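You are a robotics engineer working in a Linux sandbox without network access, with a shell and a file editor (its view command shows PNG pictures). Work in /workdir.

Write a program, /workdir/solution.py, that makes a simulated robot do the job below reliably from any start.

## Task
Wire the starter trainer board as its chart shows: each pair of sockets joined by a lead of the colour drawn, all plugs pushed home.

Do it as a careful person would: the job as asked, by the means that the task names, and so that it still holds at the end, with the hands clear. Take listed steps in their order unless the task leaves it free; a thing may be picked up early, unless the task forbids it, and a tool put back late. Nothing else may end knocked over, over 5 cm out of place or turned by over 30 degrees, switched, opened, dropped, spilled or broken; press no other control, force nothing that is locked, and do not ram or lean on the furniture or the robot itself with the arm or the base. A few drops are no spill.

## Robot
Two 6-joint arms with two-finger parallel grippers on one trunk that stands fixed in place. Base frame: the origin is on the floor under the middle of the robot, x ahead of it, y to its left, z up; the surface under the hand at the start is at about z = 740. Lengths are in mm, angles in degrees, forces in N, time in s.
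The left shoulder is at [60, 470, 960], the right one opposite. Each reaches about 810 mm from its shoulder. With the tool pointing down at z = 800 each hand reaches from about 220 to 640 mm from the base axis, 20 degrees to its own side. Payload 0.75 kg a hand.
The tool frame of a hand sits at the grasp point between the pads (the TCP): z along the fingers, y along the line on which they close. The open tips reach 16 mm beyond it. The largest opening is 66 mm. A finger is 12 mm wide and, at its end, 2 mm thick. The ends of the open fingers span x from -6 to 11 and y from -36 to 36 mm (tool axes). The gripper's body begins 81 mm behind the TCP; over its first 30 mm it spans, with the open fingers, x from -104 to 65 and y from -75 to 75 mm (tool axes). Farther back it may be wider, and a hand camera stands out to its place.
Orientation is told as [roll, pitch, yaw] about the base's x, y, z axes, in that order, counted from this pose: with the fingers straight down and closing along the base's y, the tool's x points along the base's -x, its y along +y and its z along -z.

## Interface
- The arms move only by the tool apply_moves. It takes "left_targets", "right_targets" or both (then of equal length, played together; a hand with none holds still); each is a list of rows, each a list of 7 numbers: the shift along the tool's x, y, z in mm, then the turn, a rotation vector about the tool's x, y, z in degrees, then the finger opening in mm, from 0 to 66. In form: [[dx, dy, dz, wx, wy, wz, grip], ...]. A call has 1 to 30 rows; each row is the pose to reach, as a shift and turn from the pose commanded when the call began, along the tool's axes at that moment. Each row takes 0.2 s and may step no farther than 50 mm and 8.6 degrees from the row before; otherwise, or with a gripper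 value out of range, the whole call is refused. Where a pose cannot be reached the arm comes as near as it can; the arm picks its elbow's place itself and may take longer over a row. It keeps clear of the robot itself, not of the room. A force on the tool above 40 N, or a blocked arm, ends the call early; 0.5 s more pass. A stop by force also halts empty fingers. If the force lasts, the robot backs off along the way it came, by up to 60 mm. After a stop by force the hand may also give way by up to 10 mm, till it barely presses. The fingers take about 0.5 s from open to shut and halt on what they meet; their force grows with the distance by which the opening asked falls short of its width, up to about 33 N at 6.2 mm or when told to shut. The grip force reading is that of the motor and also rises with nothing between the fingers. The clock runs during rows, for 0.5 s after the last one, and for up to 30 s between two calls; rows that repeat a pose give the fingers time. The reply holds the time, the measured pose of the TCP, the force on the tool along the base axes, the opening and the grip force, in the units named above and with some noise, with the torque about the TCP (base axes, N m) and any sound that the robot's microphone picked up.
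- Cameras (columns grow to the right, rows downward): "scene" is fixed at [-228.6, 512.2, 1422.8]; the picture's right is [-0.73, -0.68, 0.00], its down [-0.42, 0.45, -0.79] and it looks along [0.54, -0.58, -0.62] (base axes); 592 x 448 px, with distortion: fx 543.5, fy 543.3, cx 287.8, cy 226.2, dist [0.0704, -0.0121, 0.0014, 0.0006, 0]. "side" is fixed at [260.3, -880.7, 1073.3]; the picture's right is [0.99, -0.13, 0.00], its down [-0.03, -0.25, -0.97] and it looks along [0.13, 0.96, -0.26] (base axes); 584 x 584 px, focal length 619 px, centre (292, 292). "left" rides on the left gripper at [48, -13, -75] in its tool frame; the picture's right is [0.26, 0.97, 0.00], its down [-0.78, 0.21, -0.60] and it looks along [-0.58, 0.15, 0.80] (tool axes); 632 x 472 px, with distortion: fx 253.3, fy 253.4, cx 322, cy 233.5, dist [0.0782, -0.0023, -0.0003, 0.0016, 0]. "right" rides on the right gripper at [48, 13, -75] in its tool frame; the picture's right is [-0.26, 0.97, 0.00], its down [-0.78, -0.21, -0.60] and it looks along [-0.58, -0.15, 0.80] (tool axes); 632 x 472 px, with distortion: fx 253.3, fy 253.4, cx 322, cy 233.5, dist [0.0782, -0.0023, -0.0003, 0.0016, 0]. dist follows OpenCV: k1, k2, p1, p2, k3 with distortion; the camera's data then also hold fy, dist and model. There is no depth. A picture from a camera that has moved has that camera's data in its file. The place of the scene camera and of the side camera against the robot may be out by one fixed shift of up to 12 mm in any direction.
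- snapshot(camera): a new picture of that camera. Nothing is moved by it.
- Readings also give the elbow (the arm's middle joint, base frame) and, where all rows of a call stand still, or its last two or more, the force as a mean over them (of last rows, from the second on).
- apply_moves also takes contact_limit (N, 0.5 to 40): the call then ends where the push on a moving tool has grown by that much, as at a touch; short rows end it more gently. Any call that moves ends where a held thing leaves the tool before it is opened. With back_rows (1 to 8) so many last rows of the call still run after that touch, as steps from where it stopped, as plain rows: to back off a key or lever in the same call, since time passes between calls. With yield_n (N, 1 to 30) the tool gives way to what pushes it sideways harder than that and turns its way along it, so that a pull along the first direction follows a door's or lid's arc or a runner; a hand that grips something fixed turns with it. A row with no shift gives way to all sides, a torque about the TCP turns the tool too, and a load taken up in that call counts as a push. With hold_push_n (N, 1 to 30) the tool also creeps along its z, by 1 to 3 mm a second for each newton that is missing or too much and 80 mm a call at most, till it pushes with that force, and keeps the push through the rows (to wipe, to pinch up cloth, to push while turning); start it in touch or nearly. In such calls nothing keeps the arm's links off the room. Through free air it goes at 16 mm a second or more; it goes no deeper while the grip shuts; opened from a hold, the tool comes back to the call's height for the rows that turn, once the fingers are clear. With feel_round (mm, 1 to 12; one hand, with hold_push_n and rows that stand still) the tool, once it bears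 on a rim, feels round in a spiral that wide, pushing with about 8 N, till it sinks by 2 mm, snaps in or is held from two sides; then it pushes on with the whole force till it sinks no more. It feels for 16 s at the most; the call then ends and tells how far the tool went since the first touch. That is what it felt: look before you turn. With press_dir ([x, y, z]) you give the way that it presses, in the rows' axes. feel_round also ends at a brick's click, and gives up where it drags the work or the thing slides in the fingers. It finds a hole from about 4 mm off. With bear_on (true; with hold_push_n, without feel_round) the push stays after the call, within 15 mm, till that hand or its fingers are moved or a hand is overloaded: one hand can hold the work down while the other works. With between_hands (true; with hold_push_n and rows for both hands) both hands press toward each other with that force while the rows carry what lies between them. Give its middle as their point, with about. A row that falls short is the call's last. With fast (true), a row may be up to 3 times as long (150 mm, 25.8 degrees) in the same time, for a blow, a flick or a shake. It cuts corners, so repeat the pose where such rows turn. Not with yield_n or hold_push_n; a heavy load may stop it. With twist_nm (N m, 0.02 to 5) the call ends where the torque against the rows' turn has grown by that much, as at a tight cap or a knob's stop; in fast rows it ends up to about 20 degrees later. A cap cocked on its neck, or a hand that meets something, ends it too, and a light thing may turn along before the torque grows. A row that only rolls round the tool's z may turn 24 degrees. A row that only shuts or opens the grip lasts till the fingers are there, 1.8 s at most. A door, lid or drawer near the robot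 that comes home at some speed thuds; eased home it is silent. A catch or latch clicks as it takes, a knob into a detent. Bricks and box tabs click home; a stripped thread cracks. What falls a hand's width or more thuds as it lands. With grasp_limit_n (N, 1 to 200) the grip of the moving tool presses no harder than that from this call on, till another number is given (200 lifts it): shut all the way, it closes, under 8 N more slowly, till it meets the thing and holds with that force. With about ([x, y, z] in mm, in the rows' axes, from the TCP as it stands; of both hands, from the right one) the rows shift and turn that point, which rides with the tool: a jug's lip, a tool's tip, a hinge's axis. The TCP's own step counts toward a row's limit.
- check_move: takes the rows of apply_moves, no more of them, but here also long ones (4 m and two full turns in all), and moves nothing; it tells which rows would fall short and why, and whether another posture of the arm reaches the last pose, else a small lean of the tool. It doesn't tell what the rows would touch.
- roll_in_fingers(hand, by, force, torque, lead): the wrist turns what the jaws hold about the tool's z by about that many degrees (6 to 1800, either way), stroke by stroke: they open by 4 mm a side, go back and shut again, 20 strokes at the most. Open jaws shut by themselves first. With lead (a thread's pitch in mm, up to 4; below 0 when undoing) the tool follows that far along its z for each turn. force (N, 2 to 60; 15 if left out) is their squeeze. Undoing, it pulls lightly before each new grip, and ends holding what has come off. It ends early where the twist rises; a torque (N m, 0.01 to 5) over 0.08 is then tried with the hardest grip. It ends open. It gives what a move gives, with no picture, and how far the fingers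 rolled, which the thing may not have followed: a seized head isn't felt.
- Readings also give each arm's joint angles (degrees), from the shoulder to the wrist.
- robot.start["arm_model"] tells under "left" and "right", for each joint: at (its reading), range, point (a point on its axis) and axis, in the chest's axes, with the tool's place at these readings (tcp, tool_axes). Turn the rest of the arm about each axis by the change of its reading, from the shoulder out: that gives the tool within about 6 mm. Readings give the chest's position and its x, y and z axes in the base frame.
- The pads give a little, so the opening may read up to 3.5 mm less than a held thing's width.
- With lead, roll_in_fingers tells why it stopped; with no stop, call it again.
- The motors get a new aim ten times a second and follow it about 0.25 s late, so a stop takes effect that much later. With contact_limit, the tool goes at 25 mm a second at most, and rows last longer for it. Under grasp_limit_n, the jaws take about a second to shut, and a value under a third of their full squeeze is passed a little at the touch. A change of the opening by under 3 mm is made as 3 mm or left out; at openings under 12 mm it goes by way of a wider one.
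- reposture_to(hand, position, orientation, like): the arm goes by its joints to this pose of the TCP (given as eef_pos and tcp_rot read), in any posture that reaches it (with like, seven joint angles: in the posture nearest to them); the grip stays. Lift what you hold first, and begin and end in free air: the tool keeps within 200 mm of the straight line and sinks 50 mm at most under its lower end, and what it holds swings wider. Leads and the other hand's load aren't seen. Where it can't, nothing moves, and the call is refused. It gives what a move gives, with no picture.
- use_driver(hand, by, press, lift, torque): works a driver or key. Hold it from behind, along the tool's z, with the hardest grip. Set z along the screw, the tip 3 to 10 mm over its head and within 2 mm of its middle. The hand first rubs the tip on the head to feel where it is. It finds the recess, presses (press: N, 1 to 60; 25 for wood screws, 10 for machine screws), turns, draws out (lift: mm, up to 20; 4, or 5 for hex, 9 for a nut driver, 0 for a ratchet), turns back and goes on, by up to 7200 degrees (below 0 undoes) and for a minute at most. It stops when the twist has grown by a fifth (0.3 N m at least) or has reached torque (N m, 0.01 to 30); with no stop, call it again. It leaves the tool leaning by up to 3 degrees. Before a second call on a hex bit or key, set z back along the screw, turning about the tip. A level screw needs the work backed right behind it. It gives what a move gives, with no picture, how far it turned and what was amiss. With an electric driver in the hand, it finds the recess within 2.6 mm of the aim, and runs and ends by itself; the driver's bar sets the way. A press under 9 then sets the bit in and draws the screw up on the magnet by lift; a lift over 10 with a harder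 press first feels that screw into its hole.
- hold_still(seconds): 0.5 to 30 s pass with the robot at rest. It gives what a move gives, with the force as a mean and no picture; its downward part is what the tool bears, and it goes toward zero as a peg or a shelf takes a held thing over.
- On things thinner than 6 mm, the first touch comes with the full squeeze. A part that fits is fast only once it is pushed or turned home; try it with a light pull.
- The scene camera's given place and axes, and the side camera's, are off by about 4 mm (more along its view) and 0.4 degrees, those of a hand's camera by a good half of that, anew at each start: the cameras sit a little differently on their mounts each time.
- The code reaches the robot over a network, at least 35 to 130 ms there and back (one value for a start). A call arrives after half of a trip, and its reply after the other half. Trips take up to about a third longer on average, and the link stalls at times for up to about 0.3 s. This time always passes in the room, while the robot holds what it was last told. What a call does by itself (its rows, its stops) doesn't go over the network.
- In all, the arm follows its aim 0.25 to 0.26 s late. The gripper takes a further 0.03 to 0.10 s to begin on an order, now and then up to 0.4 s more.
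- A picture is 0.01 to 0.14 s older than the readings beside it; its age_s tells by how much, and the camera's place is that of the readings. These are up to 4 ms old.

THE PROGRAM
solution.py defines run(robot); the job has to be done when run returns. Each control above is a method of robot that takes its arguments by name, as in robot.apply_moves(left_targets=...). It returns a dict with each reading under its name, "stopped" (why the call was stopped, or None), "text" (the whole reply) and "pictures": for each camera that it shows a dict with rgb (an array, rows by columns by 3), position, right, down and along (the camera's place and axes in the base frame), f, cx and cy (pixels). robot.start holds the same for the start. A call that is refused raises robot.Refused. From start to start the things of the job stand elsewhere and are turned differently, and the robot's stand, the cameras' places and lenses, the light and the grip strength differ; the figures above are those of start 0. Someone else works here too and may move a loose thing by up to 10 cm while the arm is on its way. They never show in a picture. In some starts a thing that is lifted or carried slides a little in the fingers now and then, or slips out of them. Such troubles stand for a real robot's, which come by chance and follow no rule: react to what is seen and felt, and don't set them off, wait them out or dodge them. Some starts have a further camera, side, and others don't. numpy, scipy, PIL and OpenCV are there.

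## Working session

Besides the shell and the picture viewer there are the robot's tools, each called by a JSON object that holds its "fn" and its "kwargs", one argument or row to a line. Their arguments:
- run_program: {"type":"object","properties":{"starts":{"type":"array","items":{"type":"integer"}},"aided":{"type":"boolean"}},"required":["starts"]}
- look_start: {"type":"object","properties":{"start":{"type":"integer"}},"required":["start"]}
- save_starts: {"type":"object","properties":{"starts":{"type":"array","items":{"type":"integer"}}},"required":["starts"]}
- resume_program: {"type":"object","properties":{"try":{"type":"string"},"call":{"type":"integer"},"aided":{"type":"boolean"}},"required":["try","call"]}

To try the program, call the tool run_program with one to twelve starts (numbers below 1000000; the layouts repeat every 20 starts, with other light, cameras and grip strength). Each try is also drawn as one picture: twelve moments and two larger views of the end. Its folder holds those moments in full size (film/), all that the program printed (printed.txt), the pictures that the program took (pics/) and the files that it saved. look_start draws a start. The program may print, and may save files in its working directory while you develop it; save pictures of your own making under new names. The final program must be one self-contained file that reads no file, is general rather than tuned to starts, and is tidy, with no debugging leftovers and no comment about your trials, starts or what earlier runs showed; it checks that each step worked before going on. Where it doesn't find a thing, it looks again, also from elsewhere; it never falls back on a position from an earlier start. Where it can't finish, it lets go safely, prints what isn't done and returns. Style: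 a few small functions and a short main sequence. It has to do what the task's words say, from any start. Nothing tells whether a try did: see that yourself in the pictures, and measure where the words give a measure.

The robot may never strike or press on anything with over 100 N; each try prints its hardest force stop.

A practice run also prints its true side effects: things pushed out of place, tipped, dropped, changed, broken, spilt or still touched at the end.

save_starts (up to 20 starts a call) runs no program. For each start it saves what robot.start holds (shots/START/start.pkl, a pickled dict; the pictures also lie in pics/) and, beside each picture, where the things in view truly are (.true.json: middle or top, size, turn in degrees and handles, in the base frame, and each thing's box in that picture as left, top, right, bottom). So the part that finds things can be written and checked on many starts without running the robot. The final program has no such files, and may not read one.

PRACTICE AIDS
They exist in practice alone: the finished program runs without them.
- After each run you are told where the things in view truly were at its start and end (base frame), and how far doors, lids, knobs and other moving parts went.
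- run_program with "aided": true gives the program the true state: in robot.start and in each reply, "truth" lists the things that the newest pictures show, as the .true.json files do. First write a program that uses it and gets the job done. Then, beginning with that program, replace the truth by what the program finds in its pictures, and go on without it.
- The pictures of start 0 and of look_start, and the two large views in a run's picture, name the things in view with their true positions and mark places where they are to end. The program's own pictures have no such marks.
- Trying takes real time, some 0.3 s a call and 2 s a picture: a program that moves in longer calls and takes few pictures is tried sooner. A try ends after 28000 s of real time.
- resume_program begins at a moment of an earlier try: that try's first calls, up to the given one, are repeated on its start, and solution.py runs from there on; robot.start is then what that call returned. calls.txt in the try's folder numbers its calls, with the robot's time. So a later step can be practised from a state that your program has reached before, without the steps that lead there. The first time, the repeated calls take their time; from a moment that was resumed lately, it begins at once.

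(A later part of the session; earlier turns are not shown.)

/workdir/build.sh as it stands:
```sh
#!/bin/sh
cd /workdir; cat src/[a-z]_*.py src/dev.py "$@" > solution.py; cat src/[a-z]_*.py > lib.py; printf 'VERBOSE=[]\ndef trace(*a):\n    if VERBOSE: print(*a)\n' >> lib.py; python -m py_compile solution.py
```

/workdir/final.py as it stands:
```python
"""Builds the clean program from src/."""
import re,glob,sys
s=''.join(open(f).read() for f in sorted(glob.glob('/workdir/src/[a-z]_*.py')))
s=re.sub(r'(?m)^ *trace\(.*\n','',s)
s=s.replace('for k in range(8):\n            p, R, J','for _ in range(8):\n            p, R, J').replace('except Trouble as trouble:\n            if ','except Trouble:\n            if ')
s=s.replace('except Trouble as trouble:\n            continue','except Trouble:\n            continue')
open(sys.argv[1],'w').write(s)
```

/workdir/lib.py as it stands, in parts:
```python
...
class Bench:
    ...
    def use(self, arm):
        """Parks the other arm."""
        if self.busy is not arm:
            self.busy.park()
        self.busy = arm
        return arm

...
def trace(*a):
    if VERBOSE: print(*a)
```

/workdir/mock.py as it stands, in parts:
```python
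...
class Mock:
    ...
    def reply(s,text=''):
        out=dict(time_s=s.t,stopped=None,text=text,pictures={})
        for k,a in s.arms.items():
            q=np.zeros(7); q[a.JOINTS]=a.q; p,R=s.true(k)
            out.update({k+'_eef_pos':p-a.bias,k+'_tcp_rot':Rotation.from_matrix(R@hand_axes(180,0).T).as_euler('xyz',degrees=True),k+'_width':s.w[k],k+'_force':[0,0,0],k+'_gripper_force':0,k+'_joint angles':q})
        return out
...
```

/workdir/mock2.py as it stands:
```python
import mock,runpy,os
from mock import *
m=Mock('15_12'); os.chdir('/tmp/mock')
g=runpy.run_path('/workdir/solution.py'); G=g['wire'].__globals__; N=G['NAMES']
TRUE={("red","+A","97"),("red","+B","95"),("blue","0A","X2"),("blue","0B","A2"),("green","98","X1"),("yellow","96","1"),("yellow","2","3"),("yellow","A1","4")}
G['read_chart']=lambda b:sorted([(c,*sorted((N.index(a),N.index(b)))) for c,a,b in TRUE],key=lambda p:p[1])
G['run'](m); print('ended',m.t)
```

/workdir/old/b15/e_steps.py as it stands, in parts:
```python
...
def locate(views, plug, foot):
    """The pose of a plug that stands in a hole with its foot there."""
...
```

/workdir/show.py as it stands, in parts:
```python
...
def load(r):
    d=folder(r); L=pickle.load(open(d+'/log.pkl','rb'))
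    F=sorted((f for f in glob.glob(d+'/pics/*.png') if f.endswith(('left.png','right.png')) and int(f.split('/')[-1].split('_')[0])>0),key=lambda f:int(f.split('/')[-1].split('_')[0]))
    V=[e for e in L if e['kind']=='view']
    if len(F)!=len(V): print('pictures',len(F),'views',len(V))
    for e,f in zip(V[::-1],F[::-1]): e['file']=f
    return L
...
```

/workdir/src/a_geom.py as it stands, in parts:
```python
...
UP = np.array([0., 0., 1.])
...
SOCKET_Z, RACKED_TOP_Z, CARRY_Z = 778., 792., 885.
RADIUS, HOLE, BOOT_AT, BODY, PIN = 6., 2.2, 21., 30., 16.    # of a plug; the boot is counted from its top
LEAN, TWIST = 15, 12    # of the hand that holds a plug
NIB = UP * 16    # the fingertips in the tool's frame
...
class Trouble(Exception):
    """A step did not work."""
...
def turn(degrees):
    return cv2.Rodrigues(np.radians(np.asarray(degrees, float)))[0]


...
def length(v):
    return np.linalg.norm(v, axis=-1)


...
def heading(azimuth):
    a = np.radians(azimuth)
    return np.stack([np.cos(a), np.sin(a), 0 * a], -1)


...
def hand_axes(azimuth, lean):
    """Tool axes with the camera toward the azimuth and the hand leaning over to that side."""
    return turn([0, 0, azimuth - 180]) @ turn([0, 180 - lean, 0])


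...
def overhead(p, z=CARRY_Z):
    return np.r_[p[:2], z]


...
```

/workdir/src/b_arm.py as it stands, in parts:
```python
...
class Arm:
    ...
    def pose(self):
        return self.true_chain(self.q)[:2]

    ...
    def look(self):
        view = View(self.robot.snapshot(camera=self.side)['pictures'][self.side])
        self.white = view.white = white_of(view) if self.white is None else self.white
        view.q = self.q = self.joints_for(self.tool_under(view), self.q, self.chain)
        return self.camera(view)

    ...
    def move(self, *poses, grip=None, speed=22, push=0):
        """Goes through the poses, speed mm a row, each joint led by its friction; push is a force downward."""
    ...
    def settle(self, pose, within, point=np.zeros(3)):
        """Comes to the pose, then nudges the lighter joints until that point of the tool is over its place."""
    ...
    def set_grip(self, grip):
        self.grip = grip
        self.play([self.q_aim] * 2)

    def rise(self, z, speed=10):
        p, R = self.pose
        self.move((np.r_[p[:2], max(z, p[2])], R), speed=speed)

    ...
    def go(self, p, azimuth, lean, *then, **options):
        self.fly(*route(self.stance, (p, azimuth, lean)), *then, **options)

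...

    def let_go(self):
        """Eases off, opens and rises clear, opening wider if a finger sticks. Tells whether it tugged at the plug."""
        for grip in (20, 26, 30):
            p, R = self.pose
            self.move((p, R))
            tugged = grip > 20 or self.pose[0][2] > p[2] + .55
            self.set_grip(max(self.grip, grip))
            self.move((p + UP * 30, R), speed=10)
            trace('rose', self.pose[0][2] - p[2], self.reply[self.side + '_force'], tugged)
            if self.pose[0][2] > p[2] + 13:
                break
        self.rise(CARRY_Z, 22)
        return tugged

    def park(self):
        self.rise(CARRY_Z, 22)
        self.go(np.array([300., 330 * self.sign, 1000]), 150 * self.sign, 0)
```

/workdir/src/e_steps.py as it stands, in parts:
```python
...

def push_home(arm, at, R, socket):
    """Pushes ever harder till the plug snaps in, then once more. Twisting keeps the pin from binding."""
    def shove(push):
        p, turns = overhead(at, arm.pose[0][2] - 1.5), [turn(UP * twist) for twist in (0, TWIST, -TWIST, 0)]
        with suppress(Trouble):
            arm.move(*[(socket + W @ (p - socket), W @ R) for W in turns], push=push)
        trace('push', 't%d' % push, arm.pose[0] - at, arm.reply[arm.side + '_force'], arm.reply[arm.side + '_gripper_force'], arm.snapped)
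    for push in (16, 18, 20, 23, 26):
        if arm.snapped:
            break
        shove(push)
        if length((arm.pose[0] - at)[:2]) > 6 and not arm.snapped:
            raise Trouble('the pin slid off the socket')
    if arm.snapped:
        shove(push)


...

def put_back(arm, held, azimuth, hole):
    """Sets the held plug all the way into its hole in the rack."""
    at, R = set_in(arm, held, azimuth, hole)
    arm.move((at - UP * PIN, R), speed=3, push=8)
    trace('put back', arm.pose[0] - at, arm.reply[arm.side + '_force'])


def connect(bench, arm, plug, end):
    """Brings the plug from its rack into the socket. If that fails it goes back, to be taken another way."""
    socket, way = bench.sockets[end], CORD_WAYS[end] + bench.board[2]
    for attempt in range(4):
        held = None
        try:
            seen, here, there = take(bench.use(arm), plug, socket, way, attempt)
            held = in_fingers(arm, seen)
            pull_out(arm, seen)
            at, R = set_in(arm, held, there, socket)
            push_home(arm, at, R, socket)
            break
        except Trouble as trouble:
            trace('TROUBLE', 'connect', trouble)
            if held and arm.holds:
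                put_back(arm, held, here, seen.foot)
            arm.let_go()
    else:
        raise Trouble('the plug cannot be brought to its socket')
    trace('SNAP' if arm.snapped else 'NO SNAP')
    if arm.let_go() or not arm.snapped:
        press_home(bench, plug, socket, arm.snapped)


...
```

{"fn": "run_program", "kwargs": {
  "starts": [600,601,602,603,604,605,606,607,608,609,610,611]
}}

```text
start 600: the program ran to its end; ended at 730 s after 493 calls; force stops 0; side effects: none; picture: runs/036_start600/film.png
truly, at the start (base frame, mm): red patch lead middle [237.0, 323.0, 750.0]; red banana plug middle [219.0, 220.0, 769.0], turned -180.0 degrees; red banana plug middle [255.0, 220.0, 769.0], turned 180.0 degrees; red patch lead middle [309.0, 323.0, 750.0]; red banana plug middle [291.0, 220.0, 769.0], turned -180.0 degrees; red banana plug middle [327.0, 220.0, 769.0], turned 180.0 degrees; blue patch lead middle [381.0, 323.0, 750.0]; blue banana plug middle [363.0, 220.0, 769.0], turned -180.0 degrees; blue banana plug middle [399.0, 220.0, 769.0], turned 180.0 degrees; green patch lead middle [453.0, 323.0, 750.0]; green banana plug middle [435.0, 220.0, 769.0], turned -180.0 degrees; green banana plug middle [471.0, 220.0, 769.0], turned 180.0 degrees; yellow patch lead middle [237.0, -323.0, 750.0]; yellow banana plug middle [219.0, -220.0, 769.0], turned 0.0 degrees; yellow banana plug middle [255.0, -220.0, 769.0], turned 0.0 degrees; yellow patch lead middle [309.0, -323.0, 750.0]
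truly, at the end (base frame, mm): red patch lead middle [280.0, 107.0, 766.0]; red banana plug middle [374.0, 18.0, 785.0], turned -104.0 degrees; red banana plug middle [374.0, 148.0, 785.0], turned -121.0 degrees; red patch lead middle [287.0, 29.0, 775.0]; red banana plug middle [374.0, -38.0, 785.0], turned -79.0 degrees; red banana plug middle [374.0, 120.0, 785.0], turned -30.0 degrees; blue patch lead middle [355.0, 189.0, 777.0]; blue banana plug middle [270.0, 125.0, 785.0], turned 158.0 degrees; blue banana plug middle [374.0, 92.0, 785.0], turned -149.0 degrees; green patch lead middle [365.0, 132.0, 775.0]; green banana plug middle [270.0, 95.0, 785.0], turned 137.0 degrees; green banana plug middle [374.0, -10.0, 785.0], turned 154.0 degrees; yellow patch lead middle [270.0, -126.0, 766.0]; yellow banana plug middle [270.0, -15.0, 785.0], turned -21.0 degrees; yellow banana plug middle [374.0, -66.0, 785.0], turned -47.0 degrees; yellow patch lead middle [296.0, -207.0, 770.0]

start 601: the program ran to its end; ended at 794 s after 542 calls; force stops 0; side effects: none; picture: runs/036_start601/film.png
truly, at the start (base frame, mm): red patch lead middle [237.0, 323.0, 750.0]; red banana plug middle [219.0, 220.0, 769.0], turned 180.0 degrees; red banana plug middle [255.0, 220.0, 769.0], turned 180.0 degrees; red patch lead middle [309.0, 323.0, 750.0]; red banana plug middle [291.0, 220.0, 769.0], turned 180.0 degrees; red banana plug middle [327.0, 220.0, 769.0], turned 180.0 degrees; blue patch lead middle [381.0, 323.0, 750.0]; blue banana plug middle [363.0, 220.0, 769.0], turned 180.0 degrees; blue banana plug middle [399.0, 220.0, 769.0], turned 180.0 degrees; green patch lead middle [453.0, 323.0, 750.0]; green banana plug middle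 [435.0, 220.0, 769.0], turned 180.0 degrees; green banana plug middle [471.0, 220.0, 769.0], turned 180.0 degrees; yellow patch lead middle [237.0, -323.0, 750.0]; yellow banana plug middle [219.0, -220.0, 769.0], turned 0.0 degrees; yellow banana plug middle [255.0, -220.0, 769.0], turned 0.0 degrees; yellow patch lead middle [309.0, -323.0, 750.0]
truly, at the end (base frame, mm): red patch lead middle [280.0, 100.0, 771.0]; red banana plug middle [374.0, 18.0, 785.0], turned -84.0 degrees; red banana plug middle [374.0, 148.0, 785.0], turned -128.0 degrees; red patch lead middle [289.0, 30.0, 779.0]; red banana plug middle [374.0, -38.0, 785.0], turned -76.0 degrees; red banana plug middle [374.0, 120.0, 785.0], turned -30.0 degrees; blue patch lead middle [358.0, 186.0, 783.0]; blue banana plug middle [270.0, 125.0, 785.0], turned 159.0 degrees; blue banana plug middle [374.0, 92.0, 785.0], turned -151.0 degrees; green patch lead middle [368.0, 131.0, 779.0]; green banana plug middle [270.0, 95.0, 785.0], turned 123.0 degrees; green banana plug middle [374.0, -10.0, 785.0], turned 155.0 degrees; yellow patch lead middle [272.0, -128.0, 766.0]; yellow banana plug middle [270.0, -15.0, 785.0], turned -18.0 degrees; yellow banana plug middle [374.0, -66.0, 785.0], turned -44.0 degrees; yellow patch lead middle [294.0, -206.0, 771.0]

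start 602: the program ran to its end; ended at 805 s after 518 calls; force stops 0; side effects: none; picture: runs/036_start602/film.png
truly, at the start (base frame, mm): red patch lead middle [237.0, 323.0, 750.0]; red banana plug middle [219.0, 220.0, 769.0], turned -180.0 degrees; red banana plug middle [255.0, 220.0, 769.0], turned 180.0 degrees; red patch lead middle [309.0, 323.0, 750.0]; red banana plug middle [291.0, 220.0, 769.0], turned -180.0 degrees; red banana plug middle [327.0, 220.0, 769.0], turned 180.0 degrees; blue patch lead middle [381.0, 323.0, 750.0]; blue banana plug middle [363.0, 220.0, 769.0], turned -180.0 degrees; blue banana plug middle [399.0, 220.0, 769.0], turned 180.0 degrees; green patch lead middle [453.0, 323.0, 750.0]; green banana plug middle [435.0, 220.0, 769.0], turned -180.0 degrees; green banana plug middle [471.0, 220.0, 769.0], turned 180.0 degrees; yellow patch lead middle [237.0, -323.0, 750.0]; yellow banana plug middle [219.0, -220.0, 769.0], turned 0.0 degrees; yellow banana plug middle [255.0, -220.0, 769.0], turned 0.0 degrees; yellow patch lead middle [309.0, -323.0, 750.0]
truly, at the end (base frame, mm): red patch lead middle [281.0, 107.0, 765.0]; red banana plug middle [374.0, 18.0, 785.0], turned -102.0 degrees; red banana plug middle [374.0, 148.0, 785.0], turned -124.0 degrees; red patch lead middle [288.0, 29.0, 775.0]; red banana plug middle [374.0, -38.0, 785.0], turned -79.0 degrees; red banana plug middle [374.0, 120.0, 785.0], turned -28.0 degrees; blue patch lead middle [357.0, 187.0, 782.0]; blue banana plug middle [270.0, 125.0, 785.0], turned 157.0 degrees; blue banana plug middle [374.0, 92.0, 785.0], turned -149.0 degrees; green patch lead middle [368.0, 130.0, 778.0]; green banana plug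 middle [270.0, 95.0, 785.0], turned 122.0 degrees; green banana plug middle [374.0, -10.0, 785.0], turned 152.0 degrees; yellow patch lead middle [272.0, -128.0, 766.0]; yellow banana plug middle [270.0, -15.0, 785.0], turned -18.0 degrees; yellow banana plug middle [374.0, -66.0, 785.0], turned -46.0 degrees; yellow patch lead middle [295.0, -207.0, 770.0]

start 603: the program ran to its end; ended at 713 s after 485 calls; force stops 0; side effects: none; picture: runs/036_start603/film.png
truly, at the start (base frame, mm): red patch lead middle [237.0, 323.0, 750.0]; red banana plug middle [219.0, 220.0, 769.0], turned -180.0 degrees; red banana plug middle [255.0, 220.0, 769.0], turned 180.0 degrees; red patch lead middle [309.0, 323.0, 750.0]; red banana plug middle [291.0, 220.0, 769.0], turned -180.0 degrees; red banana plug middle [327.0, 220.0, 769.0], turned 180.0 degrees; blue patch lead middle [381.0, 323.0, 750.0]; blue banana plug middle [363.0, 220.0, 769.0], turned -180.0 degrees; blue banana plug middle [399.0, 220.0, 769.0], turned 180.0 degrees; green patch lead middle [453.0, 323.0, 750.0]; green banana plug middle [435.0, 220.0, 769.0], turned -180.0 degrees; green banana plug middle [471.0, 220.0, 769.0], turned 180.0 degrees; yellow patch lead middle [237.0, -323.0, 750.0]; yellow banana plug middle [219.0, -220.0, 769.0], turned 0.0 degrees; yellow banana plug middle [255.0, -220.0, 769.0], turned 0.0 degrees; yellow patch lead middle [309.0, -323.0, 750.0]
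truly, at the end (base frame, mm): red patch lead middle [281.0, 105.0, 766.0]; red banana plug middle [374.0, 18.0, 785.0], turned -96.0 degrees; red banana plug middle [374.0, 148.0, 785.0], turned -124.0 degrees; red patch lead middle [281.0, 30.0, 776.0]; red banana plug middle [374.0, -38.0, 785.0], turned -75.0 degrees; red banana plug middle [374.0, 120.0, 785.0], turned -52.0 degrees; blue patch lead middle [355.0, 187.0, 781.0]; blue banana plug middle [270.0, 125.0, 785.0], turned 161.0 degrees; blue banana plug middle [374.0, 92.0, 785.0], turned -147.0 degrees; green patch lead middle [366.0, 131.0, 777.0]; green banana plug middle [270.0, 95.0, 785.0], turned 127.0 degrees; green banana plug middle [374.0, -10.0, 785.0], turned 156.0 degrees; yellow patch lead middle [260.0, -117.0, 766.0]; yellow banana plug middle [270.0, -15.0, 785.0], turned -46.0 degrees; yellow banana plug middle [374.0, -66.0, 785.0], turned -48.0 degrees; yellow patch lead middle [296.0, -207.0, 770.0]

start 604: the program ran to its end; ended at 767 s after 536 calls; force stops 0; side effects: none; picture: runs/036_start604/film.png
truly, at the start (base frame, mm): red patch lead middle [237.0, 323.0, 750.0]; red banana plug middle [219.0, 220.0, 769.0], turned 180.0 degrees; red banana plug middle [255.0, 220.0, 769.0], turned 180.0 degrees; red patch lead middle [309.0, 323.0, 750.0]; red banana plug middle [291.0, 220.0, 769.0], turned 180.0 degrees; red banana plug middle [327.0, 220.0, 769.0], turned 180.0 degrees; blue patch lead middle [381.0, 323.0, 750.0]; blue banana plug middle [363.0, 220.0, 769.0], turned 180.0 degrees; blue banana plug middle [399.0, 220.0, 769.0], turned 180.0 degrees; green patch lead middle [453.0, 323.0, 750.0]; green banana plug middle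 [435.0, 220.0, 769.0], turned 180.0 degrees; green banana plug middle [471.0, 220.0, 769.0], turned 180.0 degrees; yellow patch lead middle [237.0, -323.0, 750.0]; yellow banana plug middle [219.0, -220.0, 769.0], turned 0.0 degrees; yellow banana plug middle [255.0, -220.0, 769.0], turned 0.0 degrees; yellow patch lead middle [309.0, -323.0, 750.0]
truly, at the end (base frame, mm): red patch lead middle [289.0, 117.0, 766.0]; red banana plug middle [374.0, 18.0, 786.0], turned -117.0 degrees; red banana plug middle [374.0, 148.0, 785.0], turned -149.0 degrees; red patch lead middle [287.0, 29.0, 777.0]; red banana plug middle [374.0, -38.0, 785.0], turned -79.0 degrees; red banana plug middle [374.0, 120.0, 785.0], turned -31.0 degrees; blue patch lead middle [358.0, 179.0, 786.0]; blue banana plug middle [270.0, 125.0, 785.0], turned 160.0 degrees; blue banana plug middle [374.0, 92.0, 785.0], turned -151.0 degrees; green patch lead middle [369.0, 130.0, 784.0]; green banana plug middle [270.0, 95.0, 785.0], turned 122.0 degrees; green banana plug middle [374.0, -10.0, 785.0], turned 154.0 degrees; yellow patch lead middle [271.0, -127.0, 767.0]; yellow banana plug middle [270.0, -15.0, 785.0], turned -18.0 degrees; yellow banana plug middle [374.0, -66.0, 785.0], turned -49.0 degrees; yellow patch lead middle [296.0, -207.0, 771.0]

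start 605: the program ran to its end; ended at 750 s after 503 calls; force stops 0; side effects: none; picture: runs/036_start605/film.png
truly, at the start (base frame, mm): red patch lead middle [237.0, 323.0, 750.0]; red banana plug middle [219.0, 220.0, 769.0], turned -180.0 degrees; red banana plug middle [255.0, 220.0, 769.0], turned 180.0 degrees; red patch lead middle [309.0, 323.0, 750.0]; red banana plug middle [291.0, 220.0, 769.0], turned -180.0 degrees; red banana plug middle [327.0, 220.0, 769.0], turned 180.0 degrees; blue patch lead middle [381.0, 323.0, 750.0]; blue banana plug middle [363.0, 220.0, 769.0], turned -180.0 degrees; blue banana plug middle [399.0, 220.0, 769.0], turned 180.0 degrees; green patch lead middle [453.0, 323.0, 750.0]; green banana plug middle [435.0, 220.0, 769.0], turned -180.0 degrees; green banana plug middle [471.0, 220.0, 769.0], turned 180.0 degrees; yellow patch lead middle [237.0, -323.0, 750.0]; yellow banana plug middle [219.0, -220.0, 769.0], turned 0.0 degrees; yellow banana plug middle [255.0, -220.0, 769.0], turned 0.0 degrees; yellow patch lead middle [309.0, -323.0, 750.0]
truly, at the end (base frame, mm): red patch lead middle [282.0, 109.0, 766.0]; red banana plug middle [374.0, 18.0, 785.0], turned -102.0 degrees; red banana plug middle [374.0, 148.0, 785.0], turned -126.0 degrees; red patch lead middle [287.0, 28.0, 776.0]; red banana plug middle [374.0, -38.0, 785.0], turned -73.0 degrees; red banana plug middle [374.0, 120.0, 785.0], turned -32.0 degrees; blue patch lead middle [357.0, 186.0, 782.0]; blue banana plug middle [270.0, 125.0, 785.0], turned 160.0 degrees; blue banana plug middle [374.0, 92.0, 785.0], turned -151.0 degrees; green patch lead middle [372.0, 128.0, 778.0]; green banana plug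 middle [270.0, 95.0, 785.0], turned 122.0 degrees; green banana plug middle [374.0, -10.0, 785.0], turned 148.0 degrees; yellow patch lead middle [266.0, -123.0, 766.0]; yellow banana plug middle [270.0, -15.0, 785.0], turned -33.0 degrees; yellow banana plug middle [374.0, -66.0, 785.0], turned -47.0 degrees; yellow patch lead middle [297.0, -208.0, 771.0]

start 606: the program ran to its end; ended at 756 s after 490 calls; force stops 0; side effects: none; picture: runs/036_start606/film.png
truly, at the start (base frame, mm): red patch lead middle [237.0, 323.0, 750.0]; red banana plug middle [219.0, 220.0, 769.0], turned -180.0 degrees; red banana plug middle [255.0, 220.0, 769.0], turned 180.0 degrees; red patch lead middle [309.0, 323.0, 750.0]; red banana plug middle [291.0, 220.0, 769.0], turned -180.0 degrees; red banana plug middle [327.0, 220.0, 769.0], turned 180.0 degrees; blue patch lead middle [381.0, 323.0, 750.0]; blue banana plug middle [363.0, 220.0, 769.0], turned -180.0 degrees; blue banana plug middle [399.0, 220.0, 769.0], turned 180.0 degrees; green patch lead middle [453.0, 323.0, 750.0]; green banana plug middle [435.0, 220.0, 769.0], turned -180.0 degrees; green banana plug middle [471.0, 220.0, 769.0], turned 180.0 degrees; yellow patch lead middle [237.0, -323.0, 750.0]; yellow banana plug middle [219.0, -220.0, 769.0], turned 0.0 degrees; yellow banana plug middle [255.0, -220.0, 769.0], turned 0.0 degrees; yellow patch lead middle [309.0, -323.0, 750.0]
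truly, at the end (base frame, mm): red patch lead middle [281.0, 107.0, 765.0]; red banana plug middle [374.0, 18.0, 785.0], turned -103.0 degrees; red banana plug middle [374.0, 148.0, 785.0], turned -124.0 degrees; red patch lead middle [288.0, 28.0, 776.0]; red banana plug middle [374.0, -38.0, 785.0], turned -76.0 degrees; red banana plug middle [374.0, 120.0, 785.0], turned -30.0 degrees; blue patch lead middle [357.0, 188.0, 780.0]; blue banana plug middle [270.0, 125.0, 785.0], turned 158.0 degrees; blue banana plug middle [374.0, 92.0, 785.0], turned -151.0 degrees; green patch lead middle [370.0, 130.0, 776.0]; green banana plug middle [270.0, 95.0, 785.0], turned 132.0 degrees; green banana plug middle [374.0, -10.0, 785.0], turned 151.0 degrees; yellow patch lead middle [271.0, -127.0, 766.0]; yellow banana plug middle [270.0, -15.0, 785.0], turned -19.0 degrees; yellow banana plug middle [374.0, -66.0, 785.0], turned -47.0 degrees; yellow patch lead middle [296.0, -209.0, 770.0]

start 607: the program ran to its end; ended at 769 s after 537 calls; force stops 0; side effects: none; picture: runs/036_start607/film.png
truly, at the start (base frame, mm): red patch lead middle [237.0, 323.0, 750.0]; red banana plug middle [219.0, 220.0, 769.0], turned -180.0 degrees; red banana plug middle [255.0, 220.0, 769.0], turned 180.0 degrees; red patch lead middle [309.0, 323.0, 750.0]; red banana plug middle [291.0, 220.0, 769.0], turned -180.0 degrees; red banana plug middle [327.0, 220.0, 769.0], turned 180.0 degrees; blue patch lead middle [381.0, 323.0, 750.0]; blue banana plug middle [363.0, 220.0, 769.0], turned -180.0 degrees; blue banana plug middle [399.0, 220.0, 769.0], turned 180.0 degrees; green patch lead middle [453.0, 323.0, 750.0]; green banana plug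 middle [435.0, 220.0, 769.0], turned -180.0 degrees; green banana plug middle [471.0, 220.0, 769.0], turned 180.0 degrees; yellow patch lead middle [237.0, -323.0, 750.0]; yellow banana plug middle [219.0, -220.0, 769.0], turned 0.0 degrees; yellow banana plug middle [255.0, -220.0, 769.0], turned 0.0 degrees; yellow patch lead middle [309.0, -323.0, 750.0]
truly, at the end (base frame, mm): red patch lead middle [289.0, 116.0, 766.0]; red banana plug middle [374.0, 18.0, 785.0], turned -103.0 degrees; red banana plug middle [374.0, 148.0, 785.0], turned -150.0 degrees; red patch lead middle [286.0, 37.0, 776.0]; red banana plug middle [374.0, -38.0, 785.0], turned -76.0 degrees; red banana plug middle [374.0, 120.0, 785.0], turned -61.0 degrees; blue patch lead middle [356.0, 190.0, 787.0]; blue banana plug middle [270.0, 125.0, 785.0], turned 159.0 degrees; blue banana plug middle [374.0, 92.0, 785.0], turned -161.0 degrees; green patch lead middle [372.0, 127.0, 783.0]; green banana plug middle [270.0, 95.0, 785.0], turned 109.0 degrees; green banana plug middle [374.0, -10.0, 785.0], turned 149.0 degrees; yellow patch lead middle [271.0, -127.0, 766.0]; yellow banana plug middle [270.0, -15.0, 785.0], turned -19.0 degrees; yellow banana plug middle [374.0, -66.0, 785.0], turned -46.0 degrees; yellow patch lead middle [298.0, -208.0, 770.0]

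start 608: the program ran to its end; ended at 760 s after 533 calls; force stops 0; side effects: none; picture: runs/036_start608/film.png
truly, at the start (base frame, mm): red patch lead middle [237.0, 323.0, 750.0]; red banana plug middle [219.0, 220.0, 769.0], turned -180.0 degrees; red banana plug middle [255.0, 220.0, 769.0], turned 180.0 degrees; red patch lead middle [309.0, 323.0, 750.0]; red banana plug middle [291.0, 220.0, 769.0], turned -180.0 degrees; red banana plug middle [327.0, 220.0, 769.0], turned 180.0 degrees; blue patch lead middle [381.0, 323.0, 750.0]; blue banana plug middle [363.0, 220.0, 769.0], turned -180.0 degrees; blue banana plug middle [399.0, 220.0, 769.0], turned 180.0 degrees; green patch lead middle [453.0, 323.0, 750.0]; green banana plug middle [435.0, 220.0, 769.0], turned -180.0 degrees; green banana plug middle [471.0, 220.0, 769.0], turned 180.0 degrees; yellow patch lead middle [237.0, -323.0, 750.0]; yellow banana plug middle [219.0, -220.0, 769.0], turned 0.0 degrees; yellow banana plug middle [255.0, -220.0, 769.0], turned 0.0 degrees; yellow patch lead middle [309.0, -323.0, 750.0]
truly, at the end (base frame, mm): red patch lead middle [283.0, 111.0, 766.0]; red banana plug middle [374.0, 18.0, 785.0], turned -103.0 degrees; red banana plug middle [374.0, 148.0, 785.0], turned -130.0 degrees; red patch lead middle [287.0, 30.0, 775.0]; red banana plug middle [374.0, -38.0, 785.0], turned -83.0 degrees; red banana plug middle [374.0, 120.0, 785.0], turned -31.0 degrees; blue patch lead middle [357.0, 178.0, 782.0]; blue banana plug middle [270.0, 125.0, 785.0], turned 162.0 degrees; blue banana plug middle [374.0, 92.0, 785.0], turned -151.0 degrees; green patch lead middle [372.0, 130.0, 782.0]; green banana plug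 middle [270.0, 95.0, 785.0], turned 127.0 degrees; green banana plug middle [374.0, -10.0, 785.0], turned 150.0 degrees; yellow patch lead middle [273.0, -129.0, 766.0]; yellow banana plug middle [270.0, -15.0, 785.0], turned -19.0 degrees; yellow banana plug middle [374.0, -66.0, 785.0], turned -40.0 degrees; yellow patch lead middle [296.0, -207.0, 770.0]

start 609: the program ran to its end; ended at 762 s after 520 calls; force stops 0; side effects: none; picture: runs/036_start609/film.png
truly, at the start (base frame, mm): red patch lead middle [237.0, 323.0, 750.0]; red banana plug middle [219.0, 220.0, 769.0], turned 180.0 degrees; red banana plug middle [255.0, 220.0, 769.0], turned 180.0 degrees; red patch lead middle [309.0, 323.0, 750.0]; red banana plug middle [291.0, 220.0, 769.0], turned 180.0 degrees; red banana plug middle [327.0, 220.0, 769.0], turned 180.0 degrees; blue patch lead middle [381.0, 323.0, 750.0]; blue banana plug middle [363.0, 220.0, 769.0], turned 180.0 degrees; blue banana plug middle [399.0, 220.0, 769.0], turned 180.0 degrees; green patch lead middle [453.0, 323.0, 750.0]; green banana plug middle [435.0, 220.0, 769.0], turned 180.0 degrees; green banana plug middle [471.0, 220.0, 769.0], turned 180.0 degrees; yellow patch lead middle [237.0, -323.0, 750.0]; yellow banana plug middle [219.0, -220.0, 769.0], turned 0.0 degrees; yellow banana plug middle [255.0, -220.0, 769.0], turned 0.0 degrees; yellow patch lead middle [309.0, -323.0, 750.0]
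truly, at the end (base frame, mm): red patch lead middle [289.0, 114.0, 766.0]; red banana plug middle [374.0, 18.0, 785.0], turned -98.0 degrees; red banana plug middle [374.0, 148.0, 785.0], turned -151.0 degrees; red patch lead middle [282.0, 29.0, 776.0]; red banana plug middle [374.0, -38.0, 785.0], turned -73.0 degrees; red banana plug middle [374.0, 120.0, 785.0], turned -57.0 degrees; blue patch lead middle [360.0, 180.0, 788.0]; blue banana plug middle [270.0, 125.0, 785.0], turned 155.0 degrees; blue banana plug middle [374.0, 92.0, 785.0], turned -151.0 degrees; green patch lead middle [369.0, 130.0, 784.0]; green banana plug middle [270.0, 95.0, 785.0], turned 122.0 degrees; green banana plug middle [374.0, -10.0, 785.0], turned 149.0 degrees; yellow patch lead middle [272.0, -128.0, 766.0]; yellow banana plug middle [270.0, -15.0, 785.0], turned -18.0 degrees; yellow banana plug middle [374.0, -66.0, 785.0], turned -46.0 degrees; yellow patch lead middle [297.0, -208.0, 770.0]

start 610: the program ran to its end; ended at 835 s after 546 calls; force stops 0; side effects: none; picture: runs/036_start610/film.png
truly, at the start (base frame, mm): red patch lead middle [237.0, 323.0, 750.0]; red banana plug middle [219.0, 220.0, 769.0], turned -180.0 degrees; red banana plug middle [255.0, 220.0, 769.0], turned 180.0 degrees; red patch lead middle [309.0, 323.0, 750.0]; red banana plug middle [291.0, 220.0, 769.0], turned -180.0 degrees; red banana plug middle [327.0, 220.0, 769.0], turned 180.0 degrees; blue patch lead middle [381.0, 323.0, 750.0]; blue banana plug middle [363.0, 220.0, 769.0], turned -180.0 degrees; blue banana plug middle [399.0, 220.0, 769.0], turned 180.0 degrees; green patch lead middle [453.0, 323.0, 750.0]; green banana plug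 middle [435.0, 220.0, 769.0], turned -180.0 degrees; green banana plug middle [471.0, 220.0, 769.0], turned 180.0 degrees; yellow patch lead middle [237.0, -323.0, 750.0]; yellow banana plug middle [219.0, -220.0, 769.0], turned 0.0 degrees; yellow banana plug middle [255.0, -220.0, 769.0], turned 0.0 degrees; yellow patch lead middle [309.0, -323.0, 750.0]
truly, at the end (base frame, mm): red patch lead middle [282.0, 107.0, 766.0]; red banana plug middle [374.0, 18.0, 785.0], turned -97.0 degrees; red banana plug middle [374.0, 148.0, 785.0], turned -127.0 degrees; red patch lead middle [288.0, 28.0, 775.0]; red banana plug middle [374.0, -38.0, 785.0], turned -73.0 degrees; red banana plug middle [374.0, 120.0, 785.0], turned -32.0 degrees; blue patch lead middle [357.0, 182.0, 782.0]; blue banana plug middle [270.0, 125.0, 785.0], turned 159.0 degrees; blue banana plug middle [374.0, 92.0, 785.0], turned -149.0 degrees; green patch lead middle [372.0, 128.0, 778.0]; green banana plug middle [270.0, 95.0, 785.0], turned 123.0 degrees; green banana plug middle [374.0, -10.0, 785.0], turned 148.0 degrees; yellow patch lead middle [271.0, -127.0, 766.0]; yellow banana plug middle [270.0, -15.0, 785.0], turned -17.0 degrees; yellow banana plug middle [374.0, -66.0, 785.0], turned -46.0 degrees; yellow patch lead middle [295.0, -207.0, 771.0]

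start 611: the program ran to its end; ended at 821 s after 536 calls; force stops 0; side effects: none; picture: runs/036_start611/film.png
truly, at the start (base frame, mm): red patch lead middle [237.0, 323.0, 750.0]; red banana plug middle [219.0, 220.0, 769.0], turned -180.0 degrees; red banana plug middle [255.0, 220.0, 769.0], turned 180.0 degrees; red patch lead middle [309.0, 323.0, 750.0]; red banana plug middle [291.0, 220.0, 769.0], turned -180.0 degrees; red banana plug middle [327.0, 220.0, 769.0], turned 180.0 degrees; blue patch lead middle [381.0, 323.0, 750.0]; blue banana plug middle [363.0, 220.0, 769.0], turned -180.0 degrees; blue banana plug middle [399.0, 220.0, 769.0], turned 180.0 degrees; green patch lead middle [453.0, 323.0, 750.0]; green banana plug middle [435.0, 220.0, 769.0], turned -180.0 degrees; green banana plug middle [471.0, 220.0, 769.0], turned 180.0 degrees; yellow patch lead middle [237.0, -323.0, 750.0]; yellow banana plug middle [219.0, -220.0, 769.0], turned 0.0 degrees; yellow banana plug middle [255.0, -220.0, 769.0], turned 0.0 degrees; yellow patch lead middle [309.0, -323.0, 750.0]
truly, at the end (base frame, mm): red patch lead middle [281.0, 107.0, 766.0]; red banana plug middle [374.0, 18.0, 785.0], turned -100.0 degrees; red banana plug middle [374.0, 148.0, 785.0], turned -124.0 degrees; red patch lead middle [287.0, 28.0, 775.0]; red banana plug middle [374.0, -38.0, 785.0], turned -73.0 degrees; red banana plug middle [374.0, 120.0, 785.0], turned -33.0 degrees; blue patch lead middle [357.0, 185.0, 785.0]; blue banana plug middle [270.0, 125.0, 785.0], turned 159.0 degrees; blue banana plug middle [374.0, 92.0, 785.0], turned -150.0 degrees; green patch lead middle [370.0, 130.0, 782.0]; green banana plug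 middle [270.0, 95.0, 785.0], turned 122.0 degrees; green banana plug middle [374.0, -10.0, 785.0], turned 151.0 degrees; yellow patch lead middle [271.0, -127.0, 766.0]; yellow banana plug middle [270.0, -15.0, 785.0], turned -18.0 degrees; yellow banana plug middle [374.0, -66.0, 785.0], turned -46.0 degrees; yellow patch lead middle [297.0, -207.0, 770.0]
```

```bash
cd /workdir; cp solution.py clean36.py; cat runs/036_*/printed.txt | head; python - <<'E'
import json,glob,numpy as np
C=[l.split() for l in open('runs/036_start604/calls.txt')]
S=[c for c in C if c[-1]=='snapshot']
F=sorted((f for f in glob.glob('runs/036_start604/pics/*.json') if int(f.split('/')[-1].split('_')[0])>0 and 'true' not in f),key=lambda f:int(f.split('/')[-1].split('_')[0]))
print(len(S),len(F))
for c,f in zip(S,F):
    j=json.load(open(f)); j=j.get('camera',j)
    if 220<int(c[0])<400: print(c[0],c[1],f.split('/')[-1],np.round(j['position']))
E
```

```text
78 78
229 326.4 265_right.json [ 352. -226.  966.]
232 329.2 268_right.json [ 307. -259.  882.]
240 341.2 276_right.json [206. -98. 897.]
262 372.1 300_right.json [ 390. -226.  964.]
265 374.6 303_right.json [ 359. -272.  880.]
272 387.7 311_right.json [332. -16. 896.]
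293 417.6 333_left.json [208. 219. 965.]
297 422.1 337_left.json [268. 268. 875.]
305 435.9 346_left.json [323.  61. 895.]
319 458.5 361_left.json [240. 222. 964.]
322 462.0 364_left.json [183. 224. 875.]
329 475.4 371_left.json [413. 196. 897.]
346 499.9 389_left.json [275. 222. 964.]
349 503.9 392_left.json [324. 271. 883.]
355 516.1 399_left.json [302. -24. 896.]
375 541.5 420_left.json [315. 222. 967.]
378 544.0 423_left.json [307. 290. 874.]
384 553.9 429_left.json [341. 179. 894.]
399 574.8 445_left.json [348. 223. 964.]
```

```bash
cd /workdir && sed -n 304,320p runs/036_start604/calls.txt; cat > solution.py <<'E'
def run(robot):
    r = robot.start
    print(r['left_eef_pos'], r['left_force'], r['left_width'], [l for l in r['text'].split('\n') if 'heard' in l])
E
```

```text
304 435.8 s apply_moves
305 435.9 s snapshot
306 437.2 s apply_moves
307 438.4 s apply_moves
308 439.3 s apply_moves
309 440.5 s apply_moves
310 443.1 s apply_moves
311 445.6 s apply_moves
312 448.2 s apply_moves
313 450.8 s apply_moves
314 451.7 s apply_moves
315 452.9 s apply_moves
316 454.3 s apply_moves
317 455.7 s apply_moves
318 458.4 s apply_moves
319 458.5 s snapshot
320 458.7 s check_move
```

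{"fn": "resume_program", "kwargs": {
  "try": "036_start604",
  "call": 315
}}

```text
start 604: the program ran to its end; ended at 453 s after 0 calls; force stops 0; side effects: tr red lead is still touched; picture: runs/037_start604/film.png
truly, at the start (base frame, mm): red patch lead middle [237.0, 323.0, 750.0]; red banana plug middle [219.0, 220.0, 769.0], turned 180.0 degrees; red banana plug middle [255.0, 220.0, 769.0], turned 180.0 degrees; red patch lead middle [309.0, 323.0, 750.0]; red banana plug middle [291.0, 220.0, 769.0], turned 180.0 degrees; red banana plug middle [327.0, 220.0, 769.0], turned 180.0 degrees; blue patch lead middle [381.0, 323.0, 750.0]; blue banana plug middle [363.0, 220.0, 769.0], turned 180.0 degrees; blue banana plug middle [399.0, 220.0, 769.0], turned 180.0 degrees; green patch lead middle [453.0, 323.0, 750.0]; green banana plug middle [435.0, 220.0, 769.0], turned 180.0 degrees; green banana plug middle [471.0, 220.0, 769.0], turned 180.0 degrees; yellow patch lead middle [237.0, -323.0, 750.0]; yellow banana plug middle [219.0, -220.0, 769.0], turned 0.0 degrees; yellow banana plug middle [255.0, -220.0, 769.0], turned 0.0 degrees; yellow patch lead middle [309.0, -323.0, 750.0]
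truly, at the end (base frame, mm): red patch lead middle [242.0, 78.0, 758.0]; red banana plug middle [373.0, 18.0, 785.0], turned -106.0 degrees; red banana plug middle [254.0, 219.0, 770.0], turned -23.0 degrees; red patch lead middle [309.0, 323.0, 750.0]; red banana plug middle [291.0, 220.0, 769.0], turned 180.0 degrees; red banana plug middle [327.0, 220.0, 769.0], turned 180.0 degrees; blue patch lead middle [381.0, 323.0, 750.0]; blue banana plug middle [363.0, 220.0, 769.0], turned 180.0 degrees; blue banana plug middle [399.0, 220.0, 769.0], turned 180.0 degrees; green patch lead middle [453.0, 323.0, 750.0]; green banana plug middle [435.0, 220.0, 769.0], turned 180.0 degrees; green banana plug middle [471.0, 220.0, 769.0], turned 180.0 degrees; yellow patch lead middle [271.0, -127.0, 767.0]; yellow banana plug middle [270.0, -15.0, 785.0], turned -17.0 degrees; yellow banana plug middle [374.0, -66.0, 785.0], turned -49.0 degrees; yellow patch lead middle [296.0, -207.0, 770.0]
[373.5, 18.7, 800.9] [11.1, -13.7, -2.1] 20.1 []
```

{"fn": "resume_program", "kwargs": {
  "try": "036_start604",
  "call": 316
}}

```text
start 604: the program ran to its end; ended at 454 s after 0 calls; force stops 0; side effects: none; picture: runs/038_start604/film.png
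truly, at the start (base frame, mm): red patch lead middle [237.0, 323.0, 750.0]; red banana plug middle [219.0, 220.0, 769.0], turned 180.0 degrees; red banana plug middle [255.0, 220.0, 769.0], turned 180.0 degrees; red patch lead middle [309.0, 323.0, 750.0]; red banana plug middle [291.0, 220.0, 769.0], turned 180.0 degrees; red banana plug middle [327.0, 220.0, 769.0], turned 180.0 degrees; blue patch lead middle [381.0, 323.0, 750.0]; blue banana plug middle [363.0, 220.0, 769.0], turned 180.0 degrees; blue banana plug middle [399.0, 220.0, 769.0], turned 180.0 degrees; green patch lead middle [453.0, 323.0, 750.0]; green banana plug middle [435.0, 220.0, 769.0], turned 180.0 degrees; green banana plug middle [471.0, 220.0, 769.0], turned 180.0 degrees; yellow patch lead middle [237.0, -323.0, 750.0]; yellow banana plug middle [219.0, -220.0, 769.0], turned 0.0 degrees; yellow banana plug middle [255.0, -220.0, 769.0], turned 0.0 degrees; yellow patch lead middle [309.0, -323.0, 750.0]
truly, at the end (base frame, mm): red patch lead middle [245.0, 80.0, 758.0]; red banana plug middle [374.0, 18.0, 786.0], turned -117.0 degrees; red banana plug middle [254.0, 219.0, 770.0], turned -23.0 degrees; red patch lead middle [309.0, 323.0, 750.0]; red banana plug middle [291.0, 220.0, 769.0], turned 180.0 degrees; red banana plug middle [327.0, 220.0, 769.0], turned 180.0 degrees; blue patch lead middle [381.0, 323.0, 750.0]; blue banana plug middle [363.0, 220.0, 769.0], turned 180.0 degrees; blue banana plug middle [399.0, 220.0, 769.0], turned 180.0 degrees; green patch lead middle [453.0, 323.0, 750.0]; green banana plug middle [435.0, 220.0, 769.0], turned 180.0 degrees; green banana plug middle [471.0, 220.0, 769.0], turned 180.0 degrees; yellow patch lead middle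 [271.0, -127.0, 767.0]; yellow banana plug middle [270.0, -15.0, 785.0], turned -17.0 degrees; yellow banana plug middle [374.0, -66.0, 785.0], turned -49.0 degrees; yellow patch lead middle [296.0, -207.0, 770.0]
[368.9, 19.8, 828.3] [-1.2, 1.8, -6.4] 20.4 []
```

```bash
cd /workdir && mkdir -p old/b36 && cp src/[a-z]_*.py old/b36/ && python - <<'E'
import pickle,glob,numpy as np,collections
D=collections.defaultdict(list)
for f in sorted(f for r in (23,24,27,30,35) for f in glob.glob(f'runs/{r:03d}_*/log.pkl')):
    L=pickle.load(open(f,'rb'))
    for k,e in enumerate(L):
        if e['kind']=='trace' and e['args'][0]=='====': name=e['args'][1]
        if e['kind']=='trace' and e['args'][0]=='SNAP':
            M=[m for m in L[:k] if m['kind']=='move'][-2:]; D[name].append([m['pose'][0][2]-808 for m in M])
for n,v in D.items(): v=np.array(v); print(n.ljust(3),'at snap',np.percentile(v[:,0],[0,10,50]).round(1),'after extra',np.percentile(v[:,1],[0,10,50]).round(1))
def sub(f,a,b):
    s=open(f).read(); assert s.count(a)==1,(f,a,s.count(a)); open(f,'w').write(s.replace(a,b))
A,B,E='src/a_geom.py','src/b_arm.py','src/e_steps.py'
s=open(B).read(); i,j=s.index('    def let_go(self):'),s.index('    def park(self):')
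open(B,'w').write(s[:i]+'''    def let_go(self, boot=UP):
        """Eases off, opens, and rises clear and a little away from the plug's boot. If a finger sticks, it opens wider."""
        for grip in (20, 26, 30):
            p, R = self.pose
            self.move((p, R))
            self.set_grip(max(self.grip, grip))
            across = np.cross(UP, R[:, 1])
            p = p - 5 * across * (across @ boot)
            self.move((p + UP * 2, R), (p + UP * 30, R), speed=10)
            trace('rose', self.pose[0][2] - p[2], self.reply[self.side + '_force'], self.pose[0] - p)
            if self.pose[0][2] > p[2] + 13:
                break
        self.rise(CARRY_Z, 22)

'''+s[j:])
s=open(E).read(); i,j=s.index('def push_home('),s.index('def put_back(')
open(E,'w').write(s[:i]+'''def push_in(arm, at, R, socket):
    """Pushes ever harder till the plug snaps in. Twisting keeps the pin from binding."""
    for push in (16, 18, 20, 23, 26):
        if arm.snapped:
            break
        p, turns = overhead(at, arm.pose[0][2] - 1.5), [turn(UP * twist) for twist in (0, TWIST, -TWIST, 0)]
        with suppress(Trouble):
            arm.move(*[(socket + W @ (p - socket), W @ R) for W in turns], push=push)
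        trace('push', 't%d' % push, arm.pose[0] - at, arm.reply[arm.side + '_force'], arm.reply[arm.side + '_gripper_force'], arm.snapped)
        if length((arm.pose[0] - at)[:2]) > 6 and not arm.snapped:
            raise Trouble('the pin slid off the socket')


def press_top(arm, plug, azimuth):
    """Presses with shut fingertips on a plug that stands in its socket: firmly, and harder till it has snapped in."""
    def shove(push):
        arm.move((overhead(at, arm.pose[0][2] - 1.5), R), push=push)
        trace('press', push, arm.pose[0] - at, arm.reply[arm.side + '_force'], arm.snapped)
    R = hand_axes(azimuth, 0)
    arm.go(overhead(plug.top), azimuth, 0, (plug.top + UP * 22 - R @ NIB, R), grip=0)
    at = locate(arm.look(), plug, plug.foot).top - R @ NIB
    arm.settle((at + UP * 9, R), .8, NIB)
    arm.move((at + UP * 2, R), speed=4)
    for push in (6, 6, 12, 16, 20, 24, 28, 31):
        shove(push)
        if arm.pose[0][2] < at[2] - 14:
            break
        if arm.snapped and push >= 16:
            return shove(np.clip(push, 20, 24))
    raise Trouble('the fingertips do not get the plug in')


def press_home(bench, plug, socket, snapped):
    """Has the nearer arm press the plug all the way home."""
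    arm = bench.use(bench.arms[int(socket[1] > 0)])
    arm.snapped = snapped
    for azimuth in (130, 100, 70):
        top = socket + UP * (BODY if arm.snapped else BODY + 2)
        try:
            return press_top(arm, replace(plug, top=top), azimuth * arm.sign)
        except Trouble as trouble:
            trace('TROUBLE', 'press', trouble)
            continue
        finally:
            arm.rise(CARRY_Z)
    raise Trouble('the plug cannot be pressed home')


'''+s[j:])
sub(E,'push_home(arm, at, R, socket)','push_in(arm, at, R, socket)')
sub(E,'''    if arm.let_go() or not arm.snapped:
        press_home(bench, plug, socket, arm.snapped)''','''    arm.let_go(heading(way))
    press_home(bench, plug, socket, arm.snapped)''')
sub(B,"Eases off, opens, and rises clear and a little away from the plug's boot. If a finger sticks, it opens wider.","Eases off, opens and rises clear, a little away from the plug's boot. If a finger sticks, it opens wider.")
E
./build.sh && python mock2.py | tail -1; python final.py /tmp/c.py; awk 'length>120' /tmp/c.py
```

```text
1   at snap [-5.7 -3.  -0.9] after extra [-11.3  -5.8  -3.4]
96  at snap [-5.5 -4.5 -2.6] after extra [-8.2 -6.4 -4.6]
4   at snap [-4.2 -2.4 -0.9] after extra [-7.5 -5.1 -2.3]
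A1  at snap [-4.4 -2.9 -1.7] after extra [-7.4 -5.9 -4. ]
0B  at snap [-7.9 -6.6 -3.6] after extra [-12.1 -10.6  -7. ]
A2  at snap [-7.9 -5.5 -2.1] after extra [-12.3 -11.2  -4.9]
3   at snap [-4.8 -3.3 -0.5] after extra [-6.7 -5.6 -2.5]
2   at snap [-4.7 -3.4 -1.2] after extra [-7.6 -7.4 -4. ]
97  at snap [-6.6 -4.5 -1.1] after extra [-9.5 -7.4 -4. ]
+A  at snap [-6.6 -3.7 -1.8] after extra [-10.2  -7.6  -4.9]
95  at snap [-7.7 -5.  -1.6] after extra [-11.4  -8.5  -3.8]
+B  at snap [-6.5 -4.7 -3. ] after extra [-12.  -11.2  -6.4]
X2  at snap [-4.6 -3.9 -1.5] after extra [-7.3 -6.  -3.4]
0A  at snap [-4.6 -3.  -0.9] after extra [-7.8 -5.  -2.9]
X1  at snap [-5.9 -3.6 -1.2] after extra [-10.6  -6.2  -3.7]
98  at snap [-8.3 -6.8 -2.4] after extra [-9.9 -8.4 -5.1]
ended 932.1000000000521
```

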